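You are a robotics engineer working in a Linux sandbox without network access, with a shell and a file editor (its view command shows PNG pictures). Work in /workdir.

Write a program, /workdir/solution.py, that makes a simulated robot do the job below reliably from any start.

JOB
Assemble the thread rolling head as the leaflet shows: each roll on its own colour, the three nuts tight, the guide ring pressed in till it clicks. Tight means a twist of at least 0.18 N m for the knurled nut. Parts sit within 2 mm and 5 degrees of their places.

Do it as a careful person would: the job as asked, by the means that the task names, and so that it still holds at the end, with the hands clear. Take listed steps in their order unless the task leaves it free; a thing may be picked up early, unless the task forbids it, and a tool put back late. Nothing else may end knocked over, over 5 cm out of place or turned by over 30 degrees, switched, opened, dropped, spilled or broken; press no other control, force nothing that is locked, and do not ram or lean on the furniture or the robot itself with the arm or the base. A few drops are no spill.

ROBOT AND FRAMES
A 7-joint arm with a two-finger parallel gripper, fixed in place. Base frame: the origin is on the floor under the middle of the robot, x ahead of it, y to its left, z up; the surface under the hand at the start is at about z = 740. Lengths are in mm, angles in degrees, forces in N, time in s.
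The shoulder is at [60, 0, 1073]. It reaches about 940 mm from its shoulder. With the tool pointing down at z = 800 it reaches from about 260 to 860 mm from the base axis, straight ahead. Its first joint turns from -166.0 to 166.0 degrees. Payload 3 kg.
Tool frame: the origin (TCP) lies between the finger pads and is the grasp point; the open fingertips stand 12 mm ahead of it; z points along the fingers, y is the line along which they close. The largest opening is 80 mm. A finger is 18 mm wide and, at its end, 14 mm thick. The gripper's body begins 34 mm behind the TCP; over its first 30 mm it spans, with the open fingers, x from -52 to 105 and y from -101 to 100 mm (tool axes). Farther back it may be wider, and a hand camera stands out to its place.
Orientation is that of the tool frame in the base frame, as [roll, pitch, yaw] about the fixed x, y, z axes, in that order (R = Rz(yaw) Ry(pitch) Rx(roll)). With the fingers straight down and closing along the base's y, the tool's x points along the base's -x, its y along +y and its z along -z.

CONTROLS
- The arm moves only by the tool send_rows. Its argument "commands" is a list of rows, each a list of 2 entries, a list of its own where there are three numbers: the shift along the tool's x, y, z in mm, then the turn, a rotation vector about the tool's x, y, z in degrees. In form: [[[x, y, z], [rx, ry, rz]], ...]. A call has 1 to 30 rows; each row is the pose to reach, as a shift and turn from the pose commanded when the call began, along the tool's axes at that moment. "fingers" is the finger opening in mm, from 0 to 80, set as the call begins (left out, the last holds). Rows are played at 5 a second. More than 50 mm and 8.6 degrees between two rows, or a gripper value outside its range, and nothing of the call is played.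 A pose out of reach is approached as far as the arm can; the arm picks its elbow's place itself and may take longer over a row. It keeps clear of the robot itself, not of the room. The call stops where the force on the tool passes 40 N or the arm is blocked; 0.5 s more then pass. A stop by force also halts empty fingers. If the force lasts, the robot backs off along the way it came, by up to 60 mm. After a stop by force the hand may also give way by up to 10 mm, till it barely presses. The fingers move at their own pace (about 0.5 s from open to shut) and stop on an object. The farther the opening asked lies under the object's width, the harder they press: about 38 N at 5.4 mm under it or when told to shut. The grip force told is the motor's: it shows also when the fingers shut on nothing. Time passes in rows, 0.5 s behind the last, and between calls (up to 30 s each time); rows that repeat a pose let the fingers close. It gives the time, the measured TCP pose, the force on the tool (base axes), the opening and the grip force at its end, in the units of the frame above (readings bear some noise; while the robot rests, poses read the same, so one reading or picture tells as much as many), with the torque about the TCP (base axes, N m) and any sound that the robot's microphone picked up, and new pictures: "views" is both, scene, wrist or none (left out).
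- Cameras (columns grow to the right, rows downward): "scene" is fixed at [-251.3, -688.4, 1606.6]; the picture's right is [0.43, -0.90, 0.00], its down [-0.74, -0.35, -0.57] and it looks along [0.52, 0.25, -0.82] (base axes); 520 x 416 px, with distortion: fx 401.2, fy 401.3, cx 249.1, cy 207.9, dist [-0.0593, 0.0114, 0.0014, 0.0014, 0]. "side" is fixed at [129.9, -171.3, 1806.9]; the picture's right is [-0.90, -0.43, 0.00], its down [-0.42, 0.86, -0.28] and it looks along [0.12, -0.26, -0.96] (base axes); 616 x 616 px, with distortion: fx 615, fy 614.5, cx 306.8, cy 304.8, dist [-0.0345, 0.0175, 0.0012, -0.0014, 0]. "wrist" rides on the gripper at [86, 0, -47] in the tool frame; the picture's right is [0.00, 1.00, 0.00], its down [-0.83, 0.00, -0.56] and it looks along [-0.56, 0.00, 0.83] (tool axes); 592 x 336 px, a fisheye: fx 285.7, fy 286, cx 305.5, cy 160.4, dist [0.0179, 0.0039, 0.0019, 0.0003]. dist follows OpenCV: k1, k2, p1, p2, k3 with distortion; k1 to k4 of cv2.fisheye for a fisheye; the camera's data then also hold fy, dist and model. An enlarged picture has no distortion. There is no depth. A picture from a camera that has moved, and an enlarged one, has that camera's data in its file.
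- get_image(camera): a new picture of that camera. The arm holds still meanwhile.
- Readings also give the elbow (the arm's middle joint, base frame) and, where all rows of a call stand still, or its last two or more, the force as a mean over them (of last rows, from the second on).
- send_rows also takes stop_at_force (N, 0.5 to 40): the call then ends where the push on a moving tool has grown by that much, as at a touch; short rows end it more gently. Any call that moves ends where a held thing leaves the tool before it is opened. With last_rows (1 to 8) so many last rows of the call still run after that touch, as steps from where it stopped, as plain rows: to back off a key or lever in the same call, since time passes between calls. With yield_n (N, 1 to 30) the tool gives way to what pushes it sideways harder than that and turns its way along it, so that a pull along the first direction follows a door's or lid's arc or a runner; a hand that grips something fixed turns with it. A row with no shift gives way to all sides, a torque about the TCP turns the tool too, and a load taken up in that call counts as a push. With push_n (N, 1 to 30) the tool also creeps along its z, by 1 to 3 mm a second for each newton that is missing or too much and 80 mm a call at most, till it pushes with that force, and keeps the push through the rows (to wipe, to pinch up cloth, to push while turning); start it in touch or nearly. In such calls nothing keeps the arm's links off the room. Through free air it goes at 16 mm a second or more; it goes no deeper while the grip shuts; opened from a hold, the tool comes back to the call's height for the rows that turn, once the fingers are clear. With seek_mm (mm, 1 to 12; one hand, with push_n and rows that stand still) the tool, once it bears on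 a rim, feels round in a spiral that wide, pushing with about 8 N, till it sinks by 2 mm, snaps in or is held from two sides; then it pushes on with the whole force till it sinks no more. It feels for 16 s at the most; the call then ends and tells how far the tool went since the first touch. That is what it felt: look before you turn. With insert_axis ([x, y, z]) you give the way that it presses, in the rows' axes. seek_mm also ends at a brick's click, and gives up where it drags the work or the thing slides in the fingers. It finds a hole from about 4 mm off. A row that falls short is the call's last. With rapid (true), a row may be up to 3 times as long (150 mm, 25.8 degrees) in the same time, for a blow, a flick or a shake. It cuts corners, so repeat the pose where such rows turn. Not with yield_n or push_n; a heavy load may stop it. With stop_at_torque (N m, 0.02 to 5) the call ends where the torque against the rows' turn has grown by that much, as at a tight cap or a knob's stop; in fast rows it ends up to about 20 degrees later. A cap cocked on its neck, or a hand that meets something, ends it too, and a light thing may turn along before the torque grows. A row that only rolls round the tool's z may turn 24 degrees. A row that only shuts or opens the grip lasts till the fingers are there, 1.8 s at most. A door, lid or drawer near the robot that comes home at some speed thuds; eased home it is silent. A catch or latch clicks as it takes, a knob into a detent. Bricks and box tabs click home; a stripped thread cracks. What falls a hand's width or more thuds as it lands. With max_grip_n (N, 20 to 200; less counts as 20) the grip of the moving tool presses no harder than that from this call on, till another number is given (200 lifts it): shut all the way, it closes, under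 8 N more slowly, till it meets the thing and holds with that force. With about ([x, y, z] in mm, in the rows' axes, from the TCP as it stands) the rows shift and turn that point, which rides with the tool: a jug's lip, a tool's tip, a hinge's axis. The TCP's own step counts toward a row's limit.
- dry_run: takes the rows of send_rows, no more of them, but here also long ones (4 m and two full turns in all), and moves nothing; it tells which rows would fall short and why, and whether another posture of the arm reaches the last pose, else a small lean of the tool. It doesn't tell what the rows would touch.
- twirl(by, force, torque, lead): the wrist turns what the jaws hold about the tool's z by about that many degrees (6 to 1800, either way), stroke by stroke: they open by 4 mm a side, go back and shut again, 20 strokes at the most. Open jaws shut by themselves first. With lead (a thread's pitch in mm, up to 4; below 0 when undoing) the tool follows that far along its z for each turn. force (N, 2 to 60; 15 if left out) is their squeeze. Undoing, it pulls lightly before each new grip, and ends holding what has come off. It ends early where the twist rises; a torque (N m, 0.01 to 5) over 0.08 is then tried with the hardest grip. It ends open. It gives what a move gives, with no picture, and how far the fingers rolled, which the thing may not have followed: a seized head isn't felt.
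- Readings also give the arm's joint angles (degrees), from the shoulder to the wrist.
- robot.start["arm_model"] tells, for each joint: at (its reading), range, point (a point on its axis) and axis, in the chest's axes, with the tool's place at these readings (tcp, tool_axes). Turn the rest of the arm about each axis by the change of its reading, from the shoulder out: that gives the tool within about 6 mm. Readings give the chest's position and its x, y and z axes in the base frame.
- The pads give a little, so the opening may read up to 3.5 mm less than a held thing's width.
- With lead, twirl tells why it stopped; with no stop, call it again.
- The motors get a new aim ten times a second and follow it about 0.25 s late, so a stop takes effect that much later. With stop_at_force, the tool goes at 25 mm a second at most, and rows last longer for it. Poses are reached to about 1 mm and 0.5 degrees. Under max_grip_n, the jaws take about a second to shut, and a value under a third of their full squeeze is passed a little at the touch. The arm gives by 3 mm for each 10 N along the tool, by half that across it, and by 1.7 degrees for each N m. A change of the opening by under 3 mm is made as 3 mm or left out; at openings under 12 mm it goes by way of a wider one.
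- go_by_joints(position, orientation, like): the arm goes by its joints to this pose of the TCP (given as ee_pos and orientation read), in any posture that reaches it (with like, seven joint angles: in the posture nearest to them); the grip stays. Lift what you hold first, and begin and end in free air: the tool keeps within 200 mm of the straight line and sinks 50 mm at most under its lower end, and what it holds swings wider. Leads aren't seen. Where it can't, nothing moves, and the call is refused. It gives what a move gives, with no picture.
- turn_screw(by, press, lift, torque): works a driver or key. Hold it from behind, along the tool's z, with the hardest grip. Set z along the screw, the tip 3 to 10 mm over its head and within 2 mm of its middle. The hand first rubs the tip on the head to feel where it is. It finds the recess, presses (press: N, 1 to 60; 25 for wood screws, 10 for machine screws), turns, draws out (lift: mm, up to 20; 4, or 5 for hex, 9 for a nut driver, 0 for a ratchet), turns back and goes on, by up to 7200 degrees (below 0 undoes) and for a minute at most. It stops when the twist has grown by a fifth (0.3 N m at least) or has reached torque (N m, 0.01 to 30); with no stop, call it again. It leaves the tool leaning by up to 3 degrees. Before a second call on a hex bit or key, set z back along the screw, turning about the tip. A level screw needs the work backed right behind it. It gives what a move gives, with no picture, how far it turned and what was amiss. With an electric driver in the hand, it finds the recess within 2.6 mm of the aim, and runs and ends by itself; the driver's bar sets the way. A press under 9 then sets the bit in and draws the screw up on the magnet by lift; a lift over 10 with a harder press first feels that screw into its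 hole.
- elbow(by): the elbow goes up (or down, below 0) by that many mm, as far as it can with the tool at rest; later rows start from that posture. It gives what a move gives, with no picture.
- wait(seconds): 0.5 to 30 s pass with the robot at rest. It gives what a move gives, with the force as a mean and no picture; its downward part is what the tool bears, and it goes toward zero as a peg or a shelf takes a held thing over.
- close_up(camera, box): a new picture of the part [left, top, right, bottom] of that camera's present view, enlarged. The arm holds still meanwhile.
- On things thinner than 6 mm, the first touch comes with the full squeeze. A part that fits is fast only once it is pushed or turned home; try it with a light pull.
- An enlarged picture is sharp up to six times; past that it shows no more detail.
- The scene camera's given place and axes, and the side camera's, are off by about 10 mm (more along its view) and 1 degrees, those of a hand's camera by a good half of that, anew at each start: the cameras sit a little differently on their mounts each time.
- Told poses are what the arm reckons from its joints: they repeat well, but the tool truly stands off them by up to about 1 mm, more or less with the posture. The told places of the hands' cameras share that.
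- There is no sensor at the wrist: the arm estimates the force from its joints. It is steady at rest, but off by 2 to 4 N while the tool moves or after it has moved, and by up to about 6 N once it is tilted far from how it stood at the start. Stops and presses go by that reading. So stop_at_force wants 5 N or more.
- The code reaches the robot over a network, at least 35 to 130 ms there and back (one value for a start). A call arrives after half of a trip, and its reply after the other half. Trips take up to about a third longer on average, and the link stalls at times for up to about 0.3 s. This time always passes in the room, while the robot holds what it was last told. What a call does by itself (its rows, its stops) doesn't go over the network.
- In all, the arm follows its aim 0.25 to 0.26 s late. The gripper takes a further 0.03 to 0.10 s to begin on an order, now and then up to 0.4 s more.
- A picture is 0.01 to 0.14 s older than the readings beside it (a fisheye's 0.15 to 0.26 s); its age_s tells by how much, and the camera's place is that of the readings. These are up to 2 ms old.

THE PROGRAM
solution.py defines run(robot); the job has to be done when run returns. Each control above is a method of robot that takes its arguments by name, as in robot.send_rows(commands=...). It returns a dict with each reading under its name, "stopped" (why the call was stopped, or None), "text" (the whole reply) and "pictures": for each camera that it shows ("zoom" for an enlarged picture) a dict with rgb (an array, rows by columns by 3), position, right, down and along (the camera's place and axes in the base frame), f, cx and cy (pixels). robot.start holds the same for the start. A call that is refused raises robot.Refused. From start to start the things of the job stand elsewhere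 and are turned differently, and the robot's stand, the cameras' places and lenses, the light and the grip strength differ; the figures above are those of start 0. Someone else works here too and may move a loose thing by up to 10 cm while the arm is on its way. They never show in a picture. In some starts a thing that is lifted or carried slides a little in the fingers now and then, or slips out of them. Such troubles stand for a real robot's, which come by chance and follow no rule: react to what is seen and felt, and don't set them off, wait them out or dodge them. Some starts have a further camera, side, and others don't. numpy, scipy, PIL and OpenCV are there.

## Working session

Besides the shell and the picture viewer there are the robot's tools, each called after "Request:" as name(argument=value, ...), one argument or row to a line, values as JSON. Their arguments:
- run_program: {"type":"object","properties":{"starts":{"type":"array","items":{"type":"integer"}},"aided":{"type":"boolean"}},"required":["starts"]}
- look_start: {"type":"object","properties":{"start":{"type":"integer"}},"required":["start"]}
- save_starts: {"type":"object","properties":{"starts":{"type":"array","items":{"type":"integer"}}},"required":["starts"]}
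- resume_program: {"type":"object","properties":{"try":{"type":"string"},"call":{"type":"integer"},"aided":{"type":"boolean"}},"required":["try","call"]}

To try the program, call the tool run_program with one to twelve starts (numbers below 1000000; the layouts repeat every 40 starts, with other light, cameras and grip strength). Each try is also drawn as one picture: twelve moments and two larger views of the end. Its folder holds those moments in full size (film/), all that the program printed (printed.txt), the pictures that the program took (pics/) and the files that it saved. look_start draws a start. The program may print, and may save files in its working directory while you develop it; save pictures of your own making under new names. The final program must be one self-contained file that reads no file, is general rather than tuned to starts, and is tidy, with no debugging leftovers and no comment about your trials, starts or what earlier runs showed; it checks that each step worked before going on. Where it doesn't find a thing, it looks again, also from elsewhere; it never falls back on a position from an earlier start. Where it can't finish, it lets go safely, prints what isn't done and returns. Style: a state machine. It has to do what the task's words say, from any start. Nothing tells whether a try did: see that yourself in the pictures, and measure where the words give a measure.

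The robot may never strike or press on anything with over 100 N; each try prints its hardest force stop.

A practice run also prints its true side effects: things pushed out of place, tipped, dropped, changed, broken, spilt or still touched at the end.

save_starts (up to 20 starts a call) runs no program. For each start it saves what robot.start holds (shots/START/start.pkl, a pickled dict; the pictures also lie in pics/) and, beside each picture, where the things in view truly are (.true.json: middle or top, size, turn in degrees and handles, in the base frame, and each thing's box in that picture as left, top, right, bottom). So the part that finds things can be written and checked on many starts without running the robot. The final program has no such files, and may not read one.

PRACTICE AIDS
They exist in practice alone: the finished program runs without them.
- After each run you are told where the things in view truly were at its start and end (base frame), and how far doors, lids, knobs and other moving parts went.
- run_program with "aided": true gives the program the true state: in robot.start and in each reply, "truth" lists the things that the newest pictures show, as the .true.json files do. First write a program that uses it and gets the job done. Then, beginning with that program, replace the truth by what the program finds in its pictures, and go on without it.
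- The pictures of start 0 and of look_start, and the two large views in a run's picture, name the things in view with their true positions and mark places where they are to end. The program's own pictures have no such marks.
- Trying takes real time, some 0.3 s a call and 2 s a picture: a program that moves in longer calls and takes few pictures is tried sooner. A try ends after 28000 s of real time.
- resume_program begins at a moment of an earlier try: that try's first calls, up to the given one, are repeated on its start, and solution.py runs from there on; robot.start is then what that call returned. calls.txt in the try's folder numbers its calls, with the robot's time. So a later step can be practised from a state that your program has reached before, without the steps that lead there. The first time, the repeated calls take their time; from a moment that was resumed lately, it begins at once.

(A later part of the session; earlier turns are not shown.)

```bash
cd /workdir && sed -n 1,360p src/f_machine.py
```

```text
# ---------------------------------------------------------------- the job

CRUISE_HEIGHT = 195.0   # of the empty hand over the bench
CARRY_HEIGHT = 112.0    # of the hand with a part, away from the head
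BERTH = 150.0           # from the head's axis, for parts that are carried past it
THREAD_PITCH = 1.25
TIGHT_TWIST = 0.24      # N m
STROKE = (165.0, -70.0)     # the headings between which the hand turns a nut
FIRM_TURN = 60.0        # the last turn on a seated nut, long enough for the fingers to slip
RIGHTING_LEAN = 22      # the lean with which a fallen part is taken, to be swung upright
PATIENCE = 100          # states to pass through for one part; a setback counts as several
HEADINGS = np.arange(-90, 181, 10)
LEANS = (0, -10, 10, -20, 16, RIGHTING_LEAN, -25, 26, -30, 32, -35, -40, -47, -54)


@dataclass(eq=False)
class Step:
    """One part to fit: where it is to end, and the level at which it first meets the head."""
    kind: Kind
    seat: np.ndarray
    mouth: float


def leaflet_steps(body):
    def steps(kinds, circle, first, foot, mouth):
        return [Step(kind, body @ pose(polar(circle, first + 120 * i, foot)), body[2, 3] + mouth)
                for i, kind in enumerate(kinds)]

    spindle_top = SPINDLE.height - SEAT_DEPTH
    plate_top = SLEEVE.height + PLATE_THICKNESS
    boss_top = SLEEVE.height + PLATE.height
    return (steps(3 * [SPINDLE], SEAT_CIRCLE, 0, -SEAT_DEPTH, 0)
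            + steps(3 * [BUSH], SEAT_CIRCLE, 0, 0, spindle_top)
            + steps(ROLLS, SEAT_CIRCLE, 0, 0, spindle_top)
            + steps(3 * [SLEEVE], STUD_CIRCLE, 60, 0, STUD_LENGTH)
            + steps([PLATE], 0, 0, SLEEVE.height, STUD_LENGTH)
            + steps(3 * [NUT], STUD_CIRCLE, 60, plate_top, STUD_LENGTH)
            + steps([RING], 0, 0, boss_top - RING.shoulder + 0.3, boss_top))


def ways_past(centre, start, goal):
    """Level ways from start to goal, as places close together: round the centre on either side, or else straight."""
    first, last = bearing(start - centre), bearing(goal - centre)
    leave, enter = (np.degrees(np.arccos(min(BERTH / apart(end, centre), 0.87))) for end in (start, goal))
    sweeps = sorted((wrap(last - first), wrap(last - first) - 360 * np.sign(wrap(last - first))), key=abs)
    arcs = []
    if leave + enter < abs(sweeps[0]) and min(apart(start, centre), apart(goal, centre)) > SEAT_CIRCLE / 2:
        arcs = [centre + polar(BERTH, first + np.sign(sweep) * np.linspace(leave, abs(sweep) - enter, 12))
                for sweep in sweeps if abs(sweep) < 250]
    for arc in arcs + [()]:
        corners = np.array([start, *arc, goal]) * [1, 1, 0]
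        marks = along_way(corners)
        steps = np.linspace(0, marks[-1], int(marks[-1] / 25) + 2)
        yield np.array([np.interp(steps, marks, column) for column in corners.T]).T


@dataclass
class Grasp:
    """A way to take a part: by its wall near the top, or a fallen one by its two ends."""
    part: Part
    heading: float
    lean: float = 0.0
    bank: float = 0.0
    cost: float = 0.0
    by_ends: bool = False

    @cached_property
    def tool(self):
        part, kind = self.part, self.part.kind
        place = part.middle if self.by_ends else apply(part.frame, (kind.height - kind.grip_depth / 2) * Z)
        tips = max(part.top - kind.grip_depth if part.upright or self.by_ends else place[2] - 12, part.bottom + 1.5)
        cos, sin, _ = polar(1, abs(self.lean))
        return hand_pose(np.r_[place[:2], tips + FINGERTIP * cos + 9 * sin], self.heading, self.lean, self.bank)

    @cached_property
    def span(self):
        """The least opening at which the fingers pass the part."""
        if not self.part.lying:
            return self.part.kind.width
        return 2 * abs(apply(np.linalg.inv(self.tool), self.part.outline)[:, 1]).max()

    def onto(self, part):
        """The same grasp for the part as it has been measured anew."""
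        spin = wrap(bearing(part.frame[:3, 2]) - bearing(self.part.frame[:3, 2])) if part.lying else 0
        return replace(self, part=part, heading=self.heading + spin)

    def hold(self, tool):
        """The part's frame in the tool's, once the pads have turned it square to themselves."""
        part = Part(self.part.kind, np.linalg.inv(tool) @ self.part.frame)
        axis = part.frame[:3, 2]
        spin = Rotation.align_vectors(axis * (Y if self.by_ends else X + Z), axis)[0].as_matrix()
        part = Part(part.kind, swung(part.frame, spin, part.middle - (part.middle @ axis) * axis))
        return shifted(part.frame, -part.middle * Y)


def grasps(part):
    """The ways to take the part; the more that remains to be done after one, the more it costs."""
    if part.lying:
        away = bearing(part.frame[:3, 2]) - azimuth(part.middle)
        other_way = Grasp(part, away, cost=25) if part.kind.collar else Grasp(part.end_for_end(), away)
        square = [Grasp(part, away + 180), other_way]
        if abs(part.tilt - 90) < 16:
            square += [Grasp(part, away + side, cost=60, by_ends=True) for side in (-90, 90)]
        ways = [replace(way, heading=wrap(way.heading + skew - 45) + 45, cost=way.cost + 2 * abs(skew))
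                for way in square for skew in (0, -12, 12, -24, 24)]
    else:
        ways = [Grasp(part, heading) for heading in HEADINGS]
    ideal = 0 if part.upright else RIGHTING_LEAN
    for bank in (0, 6, -6, 12, -12, 18, -18)[:3 if part.kind is PLATE else None]:
        for lean in sorted(LEANS, key=lambda lean: abs(lean - ideal)):
            detour = (8 if part.upright else 25) * bool(lean != ideal or bank) + abs(lean - ideal) / 3 + abs(bank)
            yield from (replace(way, lean=lean, bank=bank, cost=way.cost + detour)
                        for way in ways if -100 <= way.heading <= 190)


class Assembly:
    """The state machine: each state is a method that gives the next state, or None at the end."""

    def __init__(self, robot):
        self.robot = robot
        self.arm = Arm(robot)
        self.overviews = self.overview_pictures()
        self.body = self.bench = None
        self.steps = leaflet_steps(np.eye(4))
        self.doubts = []        # places at which a part could not be taken
        self.part = None        # the part that the hand is after, or holds
        self.held = None        # its frame in the tool's, while it is held
        self.grasp = None       # the way to take it
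        self.opening = 80.0
        self.yaw = self.short = 0   # see plan_fit
        self.begin_step()

    def begin_step(self):
        self.patience = PATIENCE
        self.setbacks = 0
        self.placed = False     # whether the part was felt to go into its place
        self.thread = NUT.rest  # how far a nut still stands over its seat
        self.tight = False

    @property
    def step(self):
        return self.steps[0]

    def run(self):
        state = self.find_head
        while state:
            self.patience -= 1
            try:
                state = state() if self.patience > 0 else self.give_up()
            except (Trouble, self.robot.Refused) as trouble:
                print(f"{state.__name__}: {trouble}")
                self.setbacks += 1
                self.patience -= 4
                state = self.recover if self.steps else self.give_up
        if self.steps:
            print("Not done; still to be fitted:", ", ".join(step.kind.name for step in self.steps))
        else:
            print("The head is assembled.")

    # ------------------------------------------------------------ getting about

    def travel(self, goal, **options):
        """Goes to the goal over the top of everything on the bench."""
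        def waypoint(tool, z):
            radius = apart(tool[:3, 3], SHOULDER)
            inward = polar(np.clip(radius, 360, 740) - radius, azimuth(tool[:3, 3]))
            return shifted(at_height(tool, max(z, tool[2, 3])), inward)

        if self.held is None:
            self.arm.unwind()
        for z in BENCH_Z + CRUISE_HEIGHT + np.arange(0, 150, 30):
            route = [at_height(self.arm.aim, max(z, self.arm.aim[2, 3])), waypoint(self.arm.aim, z),
                     waypoint(goal, z), at_height(goal, max(z, goal[2, 3]))]
            poses = [tool for leg in zip(route, route[1:]) for tool in between(*leg)]
            if not self.bench or min(self.bench.leaflet_gap(apply(tool, HAND)).min() for tool in poses) > 15:
                break
        self.arm.move(*route, goal, **options)

    def convey(self, goal):
        """Takes the held part to the goal: low over the bench and not across the head, where the way is clear."""
        bench, start, centre = self.bench, self.arm.aim, self.body[:3, 3]
        load = np.vstack([HAND, *finger_points(self.arm.width), Part(self.part.kind, self.held).outline])
        hang = max(tool[2, 3] - apply(tool, load)[:, 2].min() for tool in (start, goal))
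        low, high = bench.z + CARRY_HEIGHT, centre[2] + STUD_LENGTH + 25 + hang
        for way in ways_past(centre, start[:3, 3], goal[:3, 3]):
            marks = along_way(way)
            to_head = abs(marks[:, None] - marks[apart(way, centre) < BERTH - 20]).min(1, initial=np.inf)
            way[:, 2] = low + (high - low) * ramp(to_head, 130, 10)
            ends = at_height(start, max(way[0, 2], start[2, 3])), at_height(goal, max(way[-1, 2], goal[2, 3]))
            if all(reachable(tool) and bench.gap(apply(tool, load)).min() > 12 and bench.room(tool, 0)[1] > 12
                   for tool in between(*ends, way[1:-1])):
                print("  convey", round(marks[-1]), round(apart(start[:3, 3], goal[:3, 3])))
                return self.arm.move(*ends, goal, via=way[1:-1])
        print("  convey high")
        return self.travel(goal)

    def rise(self):
        """Goes straight up to the height of travel."""
        self.arm.move(at_height(self.arm.aim, max(self.arm.aim[2, 3], BENCH_Z + CRUISE_HEIGHT)))

    def look_at(self, target, heading, span, half, leans=(-20, -10, 0, 10, -30)):
        """A picture of the target with the first of the leans that is in reach, or None."""
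        for lean in leans:
            tool = viewing_pose(target, heading, lean, span)
            if reachable(tool) and not (self.bench and self.bench.room(tool, 80)[1] < 20):
                with suppress(OutOfReach):
                    self.travel(tool, fingers=80)
                    return self.arm.look(target, half)
        return None

    # ------------------------------------------------------------ getting to know the bench

    def overview_pictures(self):
        """The fixed cameras' pictures; after these, new ones with the arm elsewhere."""
        yield from (View(picture) for name, picture in self.robot.start["pictures"].items() if name != "wrist")
        for around in (0, -45, -90, 45, 90):
            yield self.look_at(SHOULDER * [1, 1, 0] + polar(560, around, BENCH_Z), 0, 480, 165)
            yield View(self.robot.get_image(camera="scene")["pictures"]["scene"])

    def find_head(self):
        for view in filter(None, self.overviews):
            self.body = find_body(view, BENCH_Z + FACE_HEIGHT, (-500, -1000), (1000, 1000))
            if self.body is not None:
                return self.calibrate
        return self.give_up

    def calibrate(self):
        """Measures the head's pose and the hand camera's mount from views of the coloured seats."""
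        sightings = []
        for heading, lean, span in ((0, -20, 300), (0, -30, 200), (-90, -10, 190), (0, 5, 200), (100, -10, 190),
                                    (50, -20, 200), (-45, 0, 200), (150, 0, 200)):
            centre = self.body[:3, 3]
            view = self.look_at(centre, heading, span, 130 if span > 250 else 100, (lean,))
            body = view and find_body(view, centre[2], centre - 110, centre + 110)
            if body is not None:
                self.body = body
                pixels = [seat_pixel(view, apply(body, polar(SEAT_CIRCLE, 120 * i)), colour)
                          for i, colour in enumerate(COLOURS)]
                if all(pixel is not None for pixel in pixels):
                    sightings.append((view, self.arm.tool, np.array(pixels)))
            elif view and not sightings:
                break
            if len(sightings) == 5:
                break
        if len(sightings) < 3:
            raise Trouble("the coloured seats are not seen well")
        mount, body, misfit = solve_mount(sightings, self.body)
        print("  calibration", len(sightings), round(misfit, 2), body[:3, 3].round(1))
        if misfit > 2:
            raise Trouble("the views of the seats disagree")
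        self.arm.mount, self.body = mount, body
        self.bench = Bench(body)
        self.steps = leaflet_steps(body)
        return self.survey

    def bench_views(self, rounds):
        """Pictures that cover the bench; each further round takes them from other sides."""
        lookouts = ([(-25, across, 0) for across in (345, 115, -115, -345)],
                    [(70, across, 60) for across in (-460, -230, 0, 230, 460)],
                    [(-110, across, -60) for across in (520, 300, 0, -300, -520)])
        for forward, across, aside in (lookout for index in rounds for lookout in lookouts[index]):
            target = apply(self.body, [forward, across, -FACE_HEIGHT])
            heading = wrap(bearing(self.body[:3, 0]) + 180 - azimuth(target) + aside)
            view = self.look_at(target, np.clip(heading, -90, 150), 430, 160)
            if view:
                yield view

    def survey(self):
        """Maps the bench, until the leaflet and all the parts are seen."""
        views = []
        for index in range(3):
            views += self.bench_views([index])
            for view in views:
                self.bench.map_ground(view)
            mapped = self.bench.map_fixtures()
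            for view in views:
                self.bench.observe(view)
            if mapped and not any(self.missing(kind, self.bench.loose) for kind in KINDS):
                break
        self.bench.loose = [replace(part, checked=True) for part in self.bench.loose]
        self.bench.map_clutter()
        print("  survey", index, mapped, len(self.bench.loose))
        return self.choose

    def doubt(self, part):
        return sum(apart(part.middle, place) < 10 for place in self.doubts)

    def missing(self, kind, parts):
        """Whether the parts hold fewer of this kind than are still needed."""
        return sum(part.kind is kind for part in parts) < sum(step.kind is kind for step in self.steps)

    def at_hand(self):
        """The parts that would do for the present step."""
        return [part for part in self.bench.loose if part.kind is self.step.kind and part.checked]

    def views_round(self, place, headings, half, span=280):
        views = (self.look_at(place, heading, span, half, (0, -10, -20, 10, -30)) for heading in headings)
        return filter(None, views)

    def inspect(self, place):
        """Looks from three sides whether the part that is needed is at this place on the bench."""
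        views = list(islice(self.views_round(place, (0, 75, -75, 35, -35, 150), 100), 3))
        for view in views:
            self.bench.hide_above(view, self.bench.z + BASE_HEIGHT)
        self.take_note(views, [place], 16)

    def take_note(self, views, places, reach):
        part = views and locate(self.step.kind, views, places, reach, self.bench.admits)
        if part:
            self.bench.enter(part)

    def scan_nearby(self, place):
        for view in self.views_round(place, np.roll((0, 120, -80), self.setbacks), 160, 330):
            yield self.bench.observe(view, self.step.kind)

    def scan_head(self):
        views = []
        for view in self.views_round(self.body[:3, 3] - 40 * Z, np.array([-90, 0, 90, 180]) + 20 * (self.setbacks % 3 - 1), 140):
            views.append(view)
            self.bench.observe(deepcopy(view), self.step.kind)
        for level, places in self.bench.ledges():
            yield
            self.take_note([self.bench.hide_above(deepcopy(view), level) for view in views], places, 22)
        yield

    def scan_bench(self):
        for view in self.bench_views(range(3)):
            yield self.bench.observe(view, self.step.kind)

    def search(self):
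        """Looks for a part that is not where it was thought to be: under the hand, on the head, all over the bench."""
        kind, place, inspected = self.step.kind, at_height(self.arm.tool, self.bench.z)[:3, 3], []
        scans = [self.scan_nearby(place), self.scan_head()][::-1 if apart(place, self.body[:3, 3]) < BERTH - 20 else 1]
        for _ in chain([None], *scans, self.scan_bench()):
            guesses = [part for part in self.bench.loose if part.kind is kind and not part.checked]
            for guess in sorted(guesses, key=lambda part: -part.sureness):
                self.bench.forget(guess)
                if self.missing(kind, self.at_hand()) and not any(apart(guess.middle, seen) < 12 for seen in inspected):
                    inspected.append(guess.middle)
                    self.inspect(guess.frame[:3, 3])
            if not self.missing(kind, self.at_hand()):
                return self.choose
        if self.at_hand():
            return self.choose
        self.patience -= PATIENCE // 3
        raise Trouble(f"no {kind.name} is seen")

    # ------------------------------------------------------------ picking up

    def choose(self):
        if not self.at_hand():
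            return self.search
        self.part = min(self.at_hand(),
                        key=lambda part: (self.doubt(part), not part.upright, apart(part.middle, self.body[:3, 3])))
        return self.approach

    def plan_grasp(self):
        """The cheapest grasp, and the opening for it, that leaves room round the hand."""
        best, plan = -np.inf, None
        favourite = (20, 130, -70)[self.doubt(self.part) % 3]
```

```bash
cd /workdir && sed -n 361,700p src/f_machine.py
```

```text
        for grasp in grasps(self.part):
            if 46 - grasp.cost < best or not all(reachable(shifted(grasp.tool, rise * Z)) for rise in (0, 100, 170)):
                continue
            for slack in (16, 9, 5):
                opening = grasp.span + slack
                if opening > 80 or self.bench.height_over(grasp.tool, opening) < 0:
                    continue
                fingers, hand = self.bench.room(grasp.tool, opening, self.part)
                merit = (3 * min(fingers, 6) + min(hand, 20) + slack / 2 - grasp.cost
                         - abs(grasp.heading - favourite) / (60 if favourite == 20 else 12))
                if fingers > 0.5 and hand > 5 and merit > best:
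                    best, plan = merit, (grasp, opening)
        if plan is None:
            raise Trouble(f"there is no room to take the {self.part.kind.name}")
        return plan

    def approach(self):
        """Goes over the part and measures from close by where it is."""
        bench, kind = self.bench, self.part.kind
        grasp, self.opening = self.plan_grasp()
        part = grasp.part
        self.travel(at_height(grasp.tool, part.top + FINGERTIP + 40), fingers=self.opening)
        view = self.arm.look(part.middle, 165 if kind is PLATE else 130)
        edges = Edges(view)
        if part.upright:
            match, frame = edges.fit_standing(kind, part.frame)
        else:
            spins = (turn(Z, angle) for angle in range(-12, 13, 4))
            match, frame = edges.fit_fallen(kind, [swung(part.frame, spin, part.middle) for spin in spins])
        print(f"  near {match:.2f}", (frame - part.frame)[:2, 3].round(1), round(grasp.heading), grasp.lean, grasp.bank, round(part.tilt))
        if match < 0.3:
            raise Trouble(f"the {kind.name} is not where it was")
        bench.forget(self.part)
        bench.observe(view)
        self.part = Part(kind, frame)
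        bench.enter(self.part)
        self.grasp = grasp.onto(self.part)
        return self.grip if min(bench.room(self.grasp.tool, self.opening, self.part)) > -0.5 else self.approach

    def grip(self):
        arm, part, tool = self.arm, self.part, self.grasp.tool
        arm.move(at_height(tool, part.top + FINGERTIP + 12))
        if arm.lower(arm.aim[2, 3] - tool[2, 3], 10, 4):
            raise Trouble("the fingers met something")
        arm.fingers(0)
        if not arm.grips(part.kind.height if self.grasp.by_ends else part.kind.width):
            raise Trouble(f"the fingers do not hold the {part.kind.name}")
        self.held = self.grasp.hold(arm.tool)
        self.bench.forget(part)
        return self.carry if self.held_upright() else self.relay

    def holding(self):
        return self.held is not None and self.arm.shut and self.arm.width > 9

    def held_upright(self):
        """Whether the held part stands upright under an upright hand."""
        return angle_between(self.held[:3, 2], -Z) < 5

    def plan_lean(self):
        """The lean, and the tool's height, that set the held part down most nearly upright."""
        options = []
        hand = np.vstack([HAND, *finger_points(self.opening)])
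        for lean in sorted(range(-70, 41), key=abs):
            tool = pose(np.zeros(3), hand_axes(0, lean))
            part = Part(self.part.kind, tool @ self.held)
            drop = max(part.bottom - apply(tool, hand)[:, 2].min() + 1.5, 0)
            rest = 90 * round(part.tilt / 90)
            rank = drop > 3.5 or abs(part.tilt - rest) > 22, rest, round(abs(part.tilt - rest))
            options.append((rank, lean, drop - part.bottom))
        return min(options, key=lambda option: option[0])[1:]

    def plan_place(self):
        """The tool's pose for putting the held part on the nearest open place in easy reach."""
        bench = self.bench
        lean, height = self.plan_lean()
        for spot in bench.open_places(self.part.kind.extent, self.arm.tool[:3, 3]):
            for heading in (0, 40, -40):
                tool = hand_pose(spot + height * Z, heading, lean)
                again = Grasp(Part(self.part.kind, pose(spot)), heading).tool
                if all(reachable(at_height(goal, BENCH_Z + CRUISE_HEIGHT)) and reachable(goal)
                       and min(bench.room(goal, self.opening)) > 12 for goal in (tool, again)):
                    return tool
        raise Trouble("there is no free place on the bench")

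    def set_down(self):
        """Puts the held part down; gives the place on the bench under it."""
        arm, tool = self.arm, self.plan_place()
        print("  set down", round(angle_between(tool[:3, 2], -Z)), tool[:3, 3].round(), round(heading_of(tool)))
        self.convey(shifted(tool, 20 * Z))
        arm.lower(20.5, 7, 1.5)
        place = at_height(tool @ self.held, self.bench.z)[:3, 3]
        self.held = None
        arm.fingers(self.opening)
        arm.move(shifted(arm.aim, 45 * Z))
        return place

    def relay(self):
        """Sets a part that the upright hand could not take down where and as it can."""
        place = self.set_down()
        self.part = Part(self.part.kind, pose(place), checked=self.part.upright)
        self.bench.enter(self.part)
        return self.approach if self.part.checked else self.search

    # ------------------------------------------------------------ fitting

    def seated_tool(self, yaw):
        """The tool pose at which the held part sits in its place, turned there by yaw."""
        return self.step.seat @ pose(np.zeros(3), turn(Z, yaw)) @ np.linalg.inv(self.held)

    def plan_fit(self):
        """Chooses the turn of the part in its place, and how far short of it the fingers have to let go."""
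        kind = self.part.kind
        best = -np.inf
        for yaw in range(0, 360, 120 if kind is PLATE else 5):
            tool = self.seated_tool(yaw)
            heading = heading_of(tool)
            if not (-100 <= heading <= 190 and reachable(tool)):
                continue
            for short in range(0, 20, 2):
                fingers, hand = self.bench.room(shifted(tool, short * Z), kind.width + 5)
                merit = min(fingers, 6) + min(hand, 15) / 3 - short - abs(heading - 20) / 60
                if kind is PLATE or fingers > 1 and hand > 5:
                    if merit > best:
                        best, self.yaw, self.short = merit, yaw, short
                    break
        if best == -np.inf:
            raise Trouble(f"there is no room to fit the {kind.name}")

    def over_mouth(self, gap):
        return shifted(self.seated_tool(self.yaw), (self.step.mouth + gap - self.step.seat[2, 3]) * Z)

    def carry(self):
        self.plan_fit()
        self.convey(self.over_mouth(self.body[2, 3] + STUD_LENGTH + 25 - self.step.mouth))
        return self.align

    def measure_hold(self):
        """Looks how the part lies in the fingers now."""
        arm, kind = self.arm, self.part.kind
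        if not self.holding():
            raise Trouble(f"the {kind.name} has slipped out")
        frame = arm.tool @ self.held
        edges = Edges(arm.look(frame[:3, 3], 165 if kind is PLATE else 100 if kind.radius > 15 else 75))
        x, y, z = arm.tool[:3, :3].T
        spins = (Z,) if kind is PLATE else ()
        _, found = edges.search(kind, [frame], (np.cross(y, Z),), 2.5)
        match, found = edges.refine(kind, found, (np.cross(y, Z), y), spins)
        tilted = [swung(shifted(frame, -drop * Z), turn(y, tilt), arm.tool[:3, 3])
                  for tilt in range(-15, 16, 3) for drop in (2, 13)]
        _, slid = edges.search(kind, tilted, (np.cross(y, Z), Z), 6)
        slid_match, slid = edges.refine(kind, slid, (x, y, z), (y, *spins))
        self.report(edges, kind, frame, found, match)
        self.report(edges, kind, frame, slid, slid_match)
        if slid_match > match + 0.08:
            match, found = slid_match, slid
        if match < 0.3:
            raise Trouble(f"the {kind.name} is not seen in the fingers")
        self.held = np.linalg.inv(arm.tool) @ found

    def align(self):
        self.measure_hold()
        self.plan_fit()
        self.arm.move(self.over_mouth(15), self.over_mouth(3))
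        return self.insert

    def insert(self):
        """Lowers the part into its place, feeling for the way in where it stops short."""
        arm, kind = self.arm, self.part.kind
        stop = self.seated_tool(self.yaw)[2, 3] + self.short + kind.rest
        arm.clicked = False
        arm.lower(arm.tool[2, 3] - stop + (0 if self.short else 1.5), 8)
        print("  left", round(arm.tool[2, 3] - stop, 1), arm.reply["force"], "short", self.short)
        if self.holding() and arm.tool[2, 3] - stop > 1.5:
            arm.feel_in(4, 10)
            print("  seek left", round(arm.tool[2, 3] - stop, 1), arm.reply["force"], arm.reply["text"].split("\n")[-1])
        if self.holding() and arm.tool[2, 3] > (stop + self.over_mouth(0)[2, 3]) / 2:
            raise Trouble(f"the {kind.name} does not go in")
        self.placed, self.held = self.holding() and arm.tool[2, 3] - stop < 1.6, None
        arm.fingers(kind.width + 6)
        return self.tighten if kind is NUT else self.withdraw

    def withdraw(self):
        self.arm.move(at_height(self.arm.aim, self.body[2, 3] + 100))
        return self.press if self.step.kind is RING and not self.arm.clicked else self.check

    def regrip_nut(self, height):
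        """Takes the nut anew, at this height over its seat, with the wrist wound back for a stroke."""
        arm = self.arm
        place = apply(self.step.seat, (height + NUT.height - NUT.grip_depth + FINGERTIP) * Z)
        stopped = arm.play(3 * [arm.aim] + [hand_pose(place, heading_of(arm.aim))], fingers=NUT.width + 8)
        if stopped or arm.roll(heading_of(arm.aim) - STROKE[0] - 8, 23) or arm.roll(8, 8):
            raise Trouble("the hand met something at the nut")
        arm.fingers(0)
        if not arm.grips(NUT.width):
            raise Trouble("the nut is not on its stud")

    def turn_nut(self, degrees, pace, **options):
        """Turns the nut, following its thread; gives the reason for a stop and the angle turned."""
        before = heading_of(self.arm.aim)
        stopped = self.arm.roll(degrees, pace, np.clip(self.thread, 0, THREAD_PITCH * degrees / 360), **options)
        turned = before - heading_of(self.arm.aim)
        self.thread -= THREAD_PITCH * turned / 360
        print("  stroke", round(turned), round(self.thread, 2), self.arm.reply["moment"], self.arm.reply["force"], self.arm.width, stopped and stopped[:90])
        return stopped, turned

    def tighten(self):
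        """Runs the nut down; it is tight once the twist is met at once and the fingers have slipped on it."""
        stroke = STROKE[0] - STROKE[1]
        while self.thread > -3:
            self.regrip_nut(max(self.thread, 0))
            if self.thread > 0.5 + THREAD_PITCH * stroke / 360:
                self.turn_nut(stroke, 23, stop_at_torque=1.5 * TIGHT_TWIST)
            else:
                stopped, turned = self.turn_nut(stroke - FIRM_TURN, 8, stop_at_torque=TIGHT_TWIST)
                _, slipped = self.turn_nut(FIRM_TURN, 3)
                self.tight = bool(stopped) and turned < 45 and slipped > FIRM_TURN / 2 and self.thread < 0
                if self.tight:
                    self.arm.fingers(NUT.width + 8)
                    return self.withdraw
            self.patience -= 1
            if self.patience < 0:
                break
        raise Trouble("the nut does not get tight")

    def press(self):
        """Presses the ring home with the fingertips, harder and harder until it clicks."""
        arm = self.arm
        over = apply(self.step.seat, (RING.height + FINGERTIP + 14) * Z)
        arm.move(hand_pose(over, heading_of(arm.aim)), fingers=16)
        if not arm.lower(17, 7, 1.5):
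            raise Trouble("the ring is not in the plate")
        contact = arm.aim
        for squeeze in (5, 7, 8.5, 10, 11.5, 13):
            stopped = arm.play([halfway(arm.aim, shifted(contact, -squeeze * Z), share) for share in (0.33, 0.67, 1)])
            print("  press", round(arm.tool[2, 3] - over[2] + 14, 1), arm.reply["force"], arm.clicked)
            if stopped or arm.clicked or arm.reply["force"][2] > 33:
                break
        arm.move(shifted(contact, 10 * Z), at_height(contact, self.body[2, 3] + 100))
        arm.fingers(60)
        if not arm.clicked:
            raise Trouble("the ring does not click")
        return self.check

    def height_in_place(self):
        """How far the part stands over its seat, or None where it is not seen there."""
        kind, seat = self.step.kind, self.step.seat
        view = self.arm.look(apply(seat, kind.height * Z), 130 if kind is PLATE else 70)
        self.bench.hide_above(view, seat[2, 3] + kind.height)
        match, found = Edges(view).fit_seated(kind, seat)
        print(f"  check {match:.2f}", (found[:3, 3] - seat[:3, 3]).round(1))
        return found[2, 3] - seat[2, 3] if match > 0.4 else None

    def check(self):
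        """Looks whether the part is in its place, from a second side if need be."""
        arm, step = self.arm, self.step
        height = self.height_in_place()
        if height is None or abs(height) > 2.5:
            over = np.r_[step.seat[:2, 3], self.body[2, 3] + 115]
            arm.move(hand_pose(over, 110 if heading_of(arm.aim) < 50 else -10), fingers=80)
            height = self.height_in_place()
        if height is None and not self.placed:
            print(f"check: the {step.kind.name} is not in its place")
            self.thread = NUT.rest
            return self.search
        height = height or 0.0
        self.part = Part(step.kind, shifted(step.seat, height * Z))
        if step.kind is RING and not arm.clicked:
            return self.press
        if step.kind is NUT and (height > 2.5 or not self.tight):
            self.thread = max(self.thread, min(height, NUT.rest))
            return self.resume_nut
        if height > 2.5:
            print(f"check: the {step.kind.name} stands {height:.0f} mm too high")
            self.placed = False
            self.bench.enter(self.part)
            return self.approach
        self.bench.fitted.append(Part(step.kind, step.seat))
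        self.steps.pop(0)
        self.begin_step()
        return self.choose if self.steps else self.finish

    def resume_nut(self):
        """Goes back to a nut that stands on its stud but is not yet tight."""
        arm = self.arm
        grasp = Grasp(Part(NUT, shifted(self.step.seat, max(self.thread, 0) * Z)), heading_of(arm.aim))
        arm.move(shifted(grasp.tool, 15 * Z), fingers=NUT.width + 8)
        if arm.lower(15, 10, 4):
            raise Trouble("the fingers met something")
        return self.tighten

    # ------------------------------------------------------------ setbacks and endings

    def let_go(self):
        """Opens the fingers a little if they are shut, and rises clear."""
        if self.arm.shut:
            self.arm.fingers(self.arm.width + 8)
        self.held = None
        self.rise()

    def recover(self):
        """Gets the hand clear after a setback and decides how to go on."""
        if self.bench is None:
            return self.find_head
        if self.holding():
            self.rise()
            return self.carry if self.held_upright() and self.setbacks % 2 else self.relay
        at_seat = apart(self.arm.tool[:3, 3], self.step.seat[:3, 3]) < 25
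        self.let_go()
        if self.part in self.bench.loose:
            self.doubts.append(self.part.middle)
            self.bench.forget(self.part)
        if at_seat:
            self.arm.move(at_height(self.arm.aim, self.body[2, 3] + 100), fingers=60)
            return self.check
        return self.search

    def give_up(self):
        """Puts down what the hand holds and gets it clear."""
        with suppress(Trouble, self.robot.Refused):
            if self.holding():
                self.set_down()
        with suppress(Trouble, self.robot.Refused):
            self.let_go()

    def finish(self):
        self.rise()


def run(robot):
    Assembly(robot).run()
```

```bash
cd /workdir && cat src/z_dev.py src/x_drop.py build.py lib.py res.py sh.py t_v.py t_d.py; ls runs
```

```text
import pickle, traceback, base64, zlib, sys, time


class Logged:
    def __init__(self, robot):
        self.robot, self.start, self.Refused = robot, robot.start, robot.Refused
        self.calls = []
        self.state = ''

    def __getattr__(self, name):
        def call(**kw):
            r = getattr(self.robot, name)(**kw)
            self.calls.append((self.state, name, kw, {k: v for k, v in r.items() if k != 'pictures'}))
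            if r.get('stopped') and 'stop_at_force' not in kw and 'stop_at_torque' not in kw or 'heard' in r['text']:
                print('  !', len(self.calls), self.state, r.get('ee_pos'), r.get('grip_width'), r.get('stopped'), r.get('heard'))
            return r
        return call


DEV_TEXT = 330
STOP_AT = None
RESUME = None


def snapshot(m):
    def enc(o):
        if isinstance(o, Part): return ('Part', o.kind.name, o.frame, o.sureness, o.checked)
        if isinstance(o, Step): return ('Step', o.kind.name, o.seat, o.mouth)
        if isinstance(o, Grasp): return ('Grasp', enc(o.part), o.heading, o.lean, o.bank, o.cost, o.by_ends)
        if isinstance(o, list): return [enc(x) for x in o]
        return o
    d = {k: enc(v) for k, v in m.__dict__.items() if k not in ('robot', 'arm', 'bench', 'overviews') and not callable(v)}
    b = m.bench and {k: enc(v) for k, v in m.bench.__dict__.items() if k not in ('grid', 'clutter_gap', 'clutter')}
    return zlib.compress(pickle.dumps((d, b, m.arm.mount, (m.arm.shut, m.arm.clicked))))


def restore(m, blob):
    K = {k.name: k for k in KINDS}
    def dec(o):
        if isinstance(o, tuple) and isinstance(o[0], str) and o[0] == 'Part': return Part(K[o[1]], *o[2:])
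        if isinstance(o, tuple) and isinstance(o[0], str) and o[0] == 'Step': return Step(K[o[1]], o[2], o[3])
        if isinstance(o, tuple) and isinstance(o[0], str) and o[0] == 'Grasp': return Grasp(dec(o[1]), *o[2:])
        if isinstance(o, list): return [dec(x) for x in o]
        return o
    d, b, m.arm.mount, (m.arm.shut, m.arm.clicked) = pickle.loads(zlib.decompress(blob))
    m.__dict__.update({k: dec(v) for k, v in d.items()})
    if b:
        m.bench = Bench(m.body)
        m.bench.__dict__.update({k: dec(v) for k, v in b.items()})
        m.bench.map_clutter()
        for p in m.bench.loose:
            if m.part is not None and p.kind is m.part.kind and np.allclose(p.frame, m.part.frame): m.part = p


def report(self, edges, kind, frame, found, match):
    t = self.arm.tool
    d = t[:3, :3].T @ (found[:3, 3] - frame[:3, 3])
    w = t[:3, :3].T @ Rotation.from_matrix(found[:3, :3] @ frame[:3, :3].T).as_rotvec(degrees=True)
    print(f'  inhand {match:.2f}', d.round(2), w.round(1), 'w', self.arm.width)


Assembly.report = report


def run(robot):
    log = Logged(robot)
    views, snaps = [], []
    if RESUME:
        log.start = dict(robot.get_image(camera='wrist'))
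        log.start.update({k: v for k, v in robot.wait(seconds=0.5).items() if k != 'pictures'})
    m = Assembly(log)
    look = m.arm.look
    def logged_look(*a, **k):
        v = look(*a, **k)
        views.append(dict(call=len(log.calls), state=log.state, png=cv2.imencode('.png', v.rgb.astype(np.uint8))[1], f=v.focal, c=v.centre,
                          position=v.position, axes=v.axes, tool=m.arm.tool, width=m.arm.width, held=m.held,
                          kind=m.part and m.part.kind.name, frame=m.part and m.part.frame, seat=m.steps[0].seat if m.steps else None))
        return v
    m.arm.look = logged_look
    first = 'find_head'
    if RESUME:
        first, blob = RESUME
        restore(m, base64.b85decode(blob))
    out = open('dev.txt', 'w'); real = sys.stdout; sys.stdout = out
    names = [n for n in STATES if hasattr(Assembly, n)]
    def wrapped(name):
        f = getattr(Assembly, name)
        def g():
            log.state = name
            snaps.append((len(log.calls), name, len(m.steps), snapshot(m)))
            if name in LOUD: print(f'{name} c{len(log.calls)} t{m.arm.reply["time_s"]:.0f}', m.steps[0].kind.name if m.steps else '', flush=True)
            if STOP_AT and STOP_AT(name, m): raise SystemExit
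            return f(m)
        g.__name__ = name
        return g
    for n in names: setattr(m, n, wrapped(n))
    if RESUME: m.find_head = getattr(m, first)
    try:
        m.run()
    except SystemExit:
        pass
    except Exception:
        traceback.print_exc(file=sys.stdout, limit=-3)
    print('END', 'steps left', len(m.steps))
    sys.stdout = real; out.close()
    print(open('dev.txt').read().split('\n')[-2])
    pickle.dump(dict(calls=log.calls, views=views, snaps=snaps, truth=robot.start.get('truth'), drops=globals().get('_rng', {}).get('log')), open('log.pkl', 'wb'))


STATES = 'find_head calibrate survey choose search approach grip relay carry align insert withdraw tighten press check resume_nut finish recover give_up'.split()
LOUD = ('survey', 'choose', 'relay', 'search', 'recover', 'finish')
# dev: lets parts fall on purpose near the head, to practise the recovery
DROP_R = (20, 100)
GROUPS = [range(12, 18), range(9, 15), range(6, 12), range(1, 9), range(1, 6), range(1, 5)]
STOP_AT = lambda name, m: 'group' in _rng and len(m.steps) < _rng['group'][0]
_rng = {}
_carry, _give_up = Assembly.carry, Assembly.give_up
PATIENCE = 40


def carry(self):
    rng = _rng.setdefault('g', np.random.default_rng(int(abs(self.body[:2, 3]).sum() * 100)))
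    n = len(self.steps)
    group = _rng.setdefault('group', GROUPS[int(rng.integers(len(GROUPS)))])
    if n in _rng or n not in group:
        return _carry(self)
    _rng[n] = 1
    self.plan_fit()
    goal = at_height(self.over_mouth(0), BENCH_Z + CRUISE_HEIGHT)
    start = at_height(self.arm.aim, BENCH_Z + CRUISE_HEIGHT)
    r = rng.uniform(*DROP_R)
    poses = [halfway(start, goal, s) for s in np.linspace(0, 1, 200)]
    near = [p for p in poses if apart(p[:3, 3], self.body[:3, 3]) < r] or poses[-int(rng.uniform(1, 12)):]
    tool = near[0]
    self.travel(tool)
    self.arm.play([halfway(tool, goal, min(1, 25 / (1 + apart(tool[:3, 3], goal[:3, 3]))))], fingers=self.arm.width + 8)
    self.robot.wait(seconds=2)
    kind = self.part.kind
    self.held = None
    B = np.linalg.inv(self.body)
    known = [p.middle for p in self.bench.loose + self.bench.fitted if p.kind is kind]
    things = self.robot.get_image(camera='scene').get('truth') or []
    cand = [t for t in things if t['name'].split()[-1] == kind.name.split()[-1] and (kind not in ROLLS or kind.name.split()[0] in t['name'])
            and all(np.linalg.norm(np.array(t['centre']) - k) > 6 for k in known)]
    _rng.setdefault('log', []).append((len(self.robot.calls), kind.name, cand))
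    print('DROP', n, kind.name, 'at r%.0f' % apart(tool[:3, 3], self.body[:3, 3]),
          [(apply(B, t['centre']).round().tolist(), round(apart(np.array(t['centre']), self.body[:3, 3])), t.get('tilt')) for t in cand])
    for heading in (0, 90, 180, -90):
        try:
            self.look_at(self.body[:3, 3] - 40 * Z, heading, 280, 140, (0, -10, -20, 10))
        except Trouble:
            pass
    self.travel(tool)
    raise Trouble('dropped')


def give_up(self):
    _give_up(self)
    if len(self.steps) > 1 and self.bench:
        print('SKIP', len(self.steps), self.step.kind.name)
        self.steps.pop(0)
        self.begin_step()
        return self.choose


Assembly.carry, Assembly.give_up = carry, give_up
import sys,glob
parts=['a_head','b_vision','c_parts','d_bench','e_arm','f_machine']
import os
src=''.join(open(f'/workdir/src/{p}.py').read() for p in parts if os.path.exists(f'/workdir/src/{p}.py'))
if __name__=='__main__':
    for extra in sys.argv[1:]: src+='\n\n'+open(f'/workdir/src/{extra}.py').read()
    open('/workdir/solution.py','w').write(src)
import pickle,sys,time,json,glob,build
exec(build.src)
np.set_printoptions(suppress=True,linewidth=170,precision=2)
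from mont import mont
def overlay(v,kind,frame,size=None,px=450,label=None):
    p,t=facing_edges(kind,frame,v); uv=v.project(apply(frame,p))
    c=(uv.min(0)+uv.max(0))/2 if len(uv) else v.centre; h=size or (int(np.abs(uv-c).max()*1.15+12) if len(uv) else 200)
    k=px/(2*h); M=np.array([[k,0,px/2-k*c[0]],[0,k,px/2-k*c[1]]])
    im=cv2.warpAffine(v.rgb.astype(np.uint8)[...,::-1].copy(),M,(px,px),flags=cv2.INTER_CUBIC)
    for q in uv@M[:,:2].T+M[:,2]: cv2.circle(im,tuple(np.round(q*16).astype(int)),16,(255,0,255),-1,cv2.LINE_AA,4)
    if label: cv2.putText(im,label,(3,14),0,0.42,(0,255,255),1,cv2.LINE_AA)
    return im
def truth(s): return json.load(open(f'shots/{s}/pics/000_scene.true.json'))['things']
KN={k.name:k for k in KINDS}
def load(run): return pickle.load(open(glob.glob(f'/workdir/runs/{run}*/log.pkl')[0],'rb'))
def view_of(d):
    v=View(dict(rgb=cv2.imdecode(d['png'],1),f=d['f'],cx=d['c'][0],cy=d['c'][1]),d['position'],d['axes'])
    for f in finger_points(d['width']): v.hide(apply(d['tool'],f),4)
    return v
def bgr(v): return v.rgb.astype(np.uint8)[...,::-1].copy()
def dots(im,v,kind,frame,col=(255,0,255)):
    p,t=facing_edges(kind,frame,v)
    for q in v.project(apply(frame,p)): cv2.circle(im,tuple(np.round(q*16).astype(int)),18,col,-1,cv2.LINE_AA,4)
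    return im
exec(open('/workdir/src/z_dev.py').read().replace('def run(robot)','def dev_run(robot)').replace('Assembly.report = report',''))
class Fake:
    Refused=Exception
    start=dict(pictures=dict(wrist={}),ee_pos=[0,0,0],orientation=[0,0,0],grip_width=80)
def machine(L,state,left=None,nth=0,call=None):
    c,name,n,blob=[s for s in L['snaps'] if s[1]==state and left in (None,s[2]) and (call is None or s[0]>=call)][nth]
    m=Assembly(Fake); restore(m,blob)
    r=[x[3] for x in L['calls'][:c] if 'ee_pos' in x[3]]
    if r: m.arm.note(r[-1])
    return m
"""res.py RUN state steps_left [nth] [extra...]: builds solution.py to resume there; prints the call number"""
import sys,pickle,glob,base64,build
run,state,left=sys.argv[1:4]; rest=sys.argv[4:]
nth=int(rest.pop(0)) if rest and rest[0].lstrip('-').isdigit() else 0
f=glob.glob(f'/workdir/runs/{run}*/log.pkl')[0]
L=pickle.load(open(f,'rb'))
c,name,n,blob=[s for s in L['snaps'] if s[1]==state and s[2]==int(left)][nth]
src=build.src+'\n\n'+open('src/z_dev.py').read()+f'\nRESUME = ({name!r}, {base64.b85encode(blob)!r})\n'
for e in rest: src+='\n\n'+open(f'src/{e}.py').read()
open('solution.py','w').write(src)
print(f.split('/')[-2],'call',c+L.get('base',0))
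import sys,glob,re
run=sys.argv[1]; a=int(sys.argv[2]) if len(sys.argv)>2 else 0; b=int(sys.argv[3]) if len(sys.argv)>3 else 9999
c=0
for l in open(glob.glob(f'runs/{run}*/dev.txt')[0]):
    m=re.search(r'(?: c|! )(\d+) ',l)
    if m: c=int(m[1])
    if a<=c<=b: print(l.rstrip()[:170])
"""t_v.py RUN call [call...] : montage of the logged views at/after these calls"""
from lib import *
L=load(sys.argv[1]); ims=[]
for c in map(int,sys.argv[2:]):
    d=[d for d in L['views'] if d['call']>=c][0]; v=view_of(d); im=bgr(v)
    cv2.putText(im,f"{d['call']} {d['state']}",(5,20),0,0.7,(0,255,255),2); ims.append(cv2.resize(im,(480,480),interpolation=cv2.INTER_AREA))
while len(ims)%min(3,len(ims)): ims.append(ims[0]*0)
n=min(3,len(ims))
cv2.imwrite('v/a.png',np.vstack([np.hstack(ims[i:i+n]) for i in range(0,len(ims),n)]))
"""t_d.py RUNPREFIX: one line per forced drop, with what followed"""
import sys,glob,re,collections
for pre in sys.argv[1:]:
  for f in sorted(glob.glob(f'runs/{pre}*/dev.txt')):
    cur=None; t=0; c=0; out=[]
    for l in open(f):
        m=re.search(r' c(\d+) t(\d+)',l)
        if m: c,t=int(m[1]),int(m[2])
        if l.startswith('DROP'): cur=[f.split('/')[1][4:].replace('start','s')+f' c{c} '+re.sub(r'\.0|roll |bronze |spacer |knurled |thread |guide |head ','',l[5:].strip()),collections.Counter(),'?']; out.append(cur)
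        elif cur and cur[2]=='?':
            if l.startswith('SKIP'): cur[2]='FAIL'
            elif l.startswith('  check') : cur[1]['chk']+=1; cur[2]='ok' if float(l.split()[1])>0.4 else '?'
            elif re.match(r'\w+: ',l) and 'dropped' not in l: cur[1][re.sub(r'roll |bronze |spacer |knurled |thread |guide |head |the |there is ','',l.strip())[:32]]+=1
            elif l.startswith('relay'): cur[1]['relay']+=1
        if l.startswith('Traceback'): out.append([f+' TRACEBACK',{},''])
    for a,b,r in out: print(a,r,{k:v for k,v in b.items() if k!='chk'} or '')
002_start0
003_start6
004_start0
005_start0
006_start11
006_start14
006_start17
006_start2
006_start4
006_start5
007_start2
008_start2
009_start2
010_start2
011_start2
012_start0
012_start1
012_start3
012_start5
013_start0
013_start1
013_start3
013_start4
013_start5
013_start6
014_start6
015_start4
016_start10
016_start11
016_start12
016_start13
016_start14
016_start15
016_start16
016_start18
016_start6
016_start7
016_start8
016_start9
018_start40
019_start41
019_start42
019_start43
019_start44
019_start45
019_start46
019_start47
019_start48
019_start49
019_start50
019_start57
019_start59
```

```bash
cd /workdir && python3 build.py z_dev && python3 -c "import ast;ast.parse(open('solution.py').read())"
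```

```text
(no output)
```

Request:
run_program(
  starts=[49],
)

```text
start 49: the program ran to its end; ended at 844 s after 450 calls; force stops 0; side effects: none; picture: runs/020_start49/film.png
truly, at the start (base frame, mm): roll spindle middle [282.0, 706.0, 763.0], turned -81.0 degrees; bronze bush middle [468.0, 598.0, 753.0], turned 120.0 degrees; red thread roll middle [197.0, 412.0, 753.0], turned 39.0 degrees; spacer sleeve middle [427.0, 625.0, 753.0], turned -81.0 degrees; roll spindle middle [368.0, 644.0, 763.0], turned -76.0 degrees; bronze bush middle [9.0, 766.0, 753.0], turned -69.0 degrees; yellow thread roll middle [-14.0, 663.0, 753.0], turned 79.0 degrees; spacer sleeve middle [535.0, 144.0, 753.0], turned -89.0 degrees; roll spindle middle [279.0, 769.0, 763.0], turned -155.0 degrees; bronze bush middle [87.0, 488.0, 753.0], turned -118.0 degrees; blue thread roll middle [140.0, 564.0, 753.0], turned 154.0 degrees; spacer sleeve middle [379.0, 306.0, 753.0], turned 15.0 degrees; head plate middle [468.0, 397.0, 748.0], turned -52.0 degrees; knurled nut middle [289.0, 357.0, 748.0], turned 70.0 degrees; knurled nut middle [363.0, 428.0, 748.0], turned -162.0 degrees; knurled nut middle [400.0, 169.0, 748.0], turned -166.0 degrees
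truly, at the end (base frame, mm): roll spindle middle [343.0, 529.0, 819.0], turned -59.0 degrees; bronze bush middle [288.0, 514.0, 823.0], turned 159.0 degrees; red thread roll middle [288.0, 513.0, 823.0], turned 29.0 degrees; spacer sleeve middle [324.0, 487.0, 823.0], turned -56.0 degrees; roll spindle middle [288.0, 514.0, 820.0], turned 154.0 degrees; bronze bush middle [303.0, 569.0, 823.0], turned -139.0 degrees; yellow thread roll middle [304.0, 570.0, 823.0], turned 48.0 degrees; spacer sleeve middle [261.0, 551.0, 823.0], turned -139.0 degrees; roll spindle middle [303.0, 569.0, 819.0], turned -171.0 degrees; bronze bush middle [343.0, 528.0, 823.0], turned -123.0 degrees; blue thread roll middle [343.0, 529.0, 823.0], turned 79.0 degrees; spacer sleeve middle [348.0, 574.0, 823.0], turned -5.0 degrees; head plate middle [317.0, 544.0, 845.0], turned -45.0 degrees; knurled nut middle [348.0, 574.0, 852.0], turned 41.0 degrees; knurled nut middle [325.0, 487.0, 852.0], turned 123.0 degrees; knurled nut middle [261.0, 551.0, 852.0], turned -135.0 degrees
END steps left 0
```

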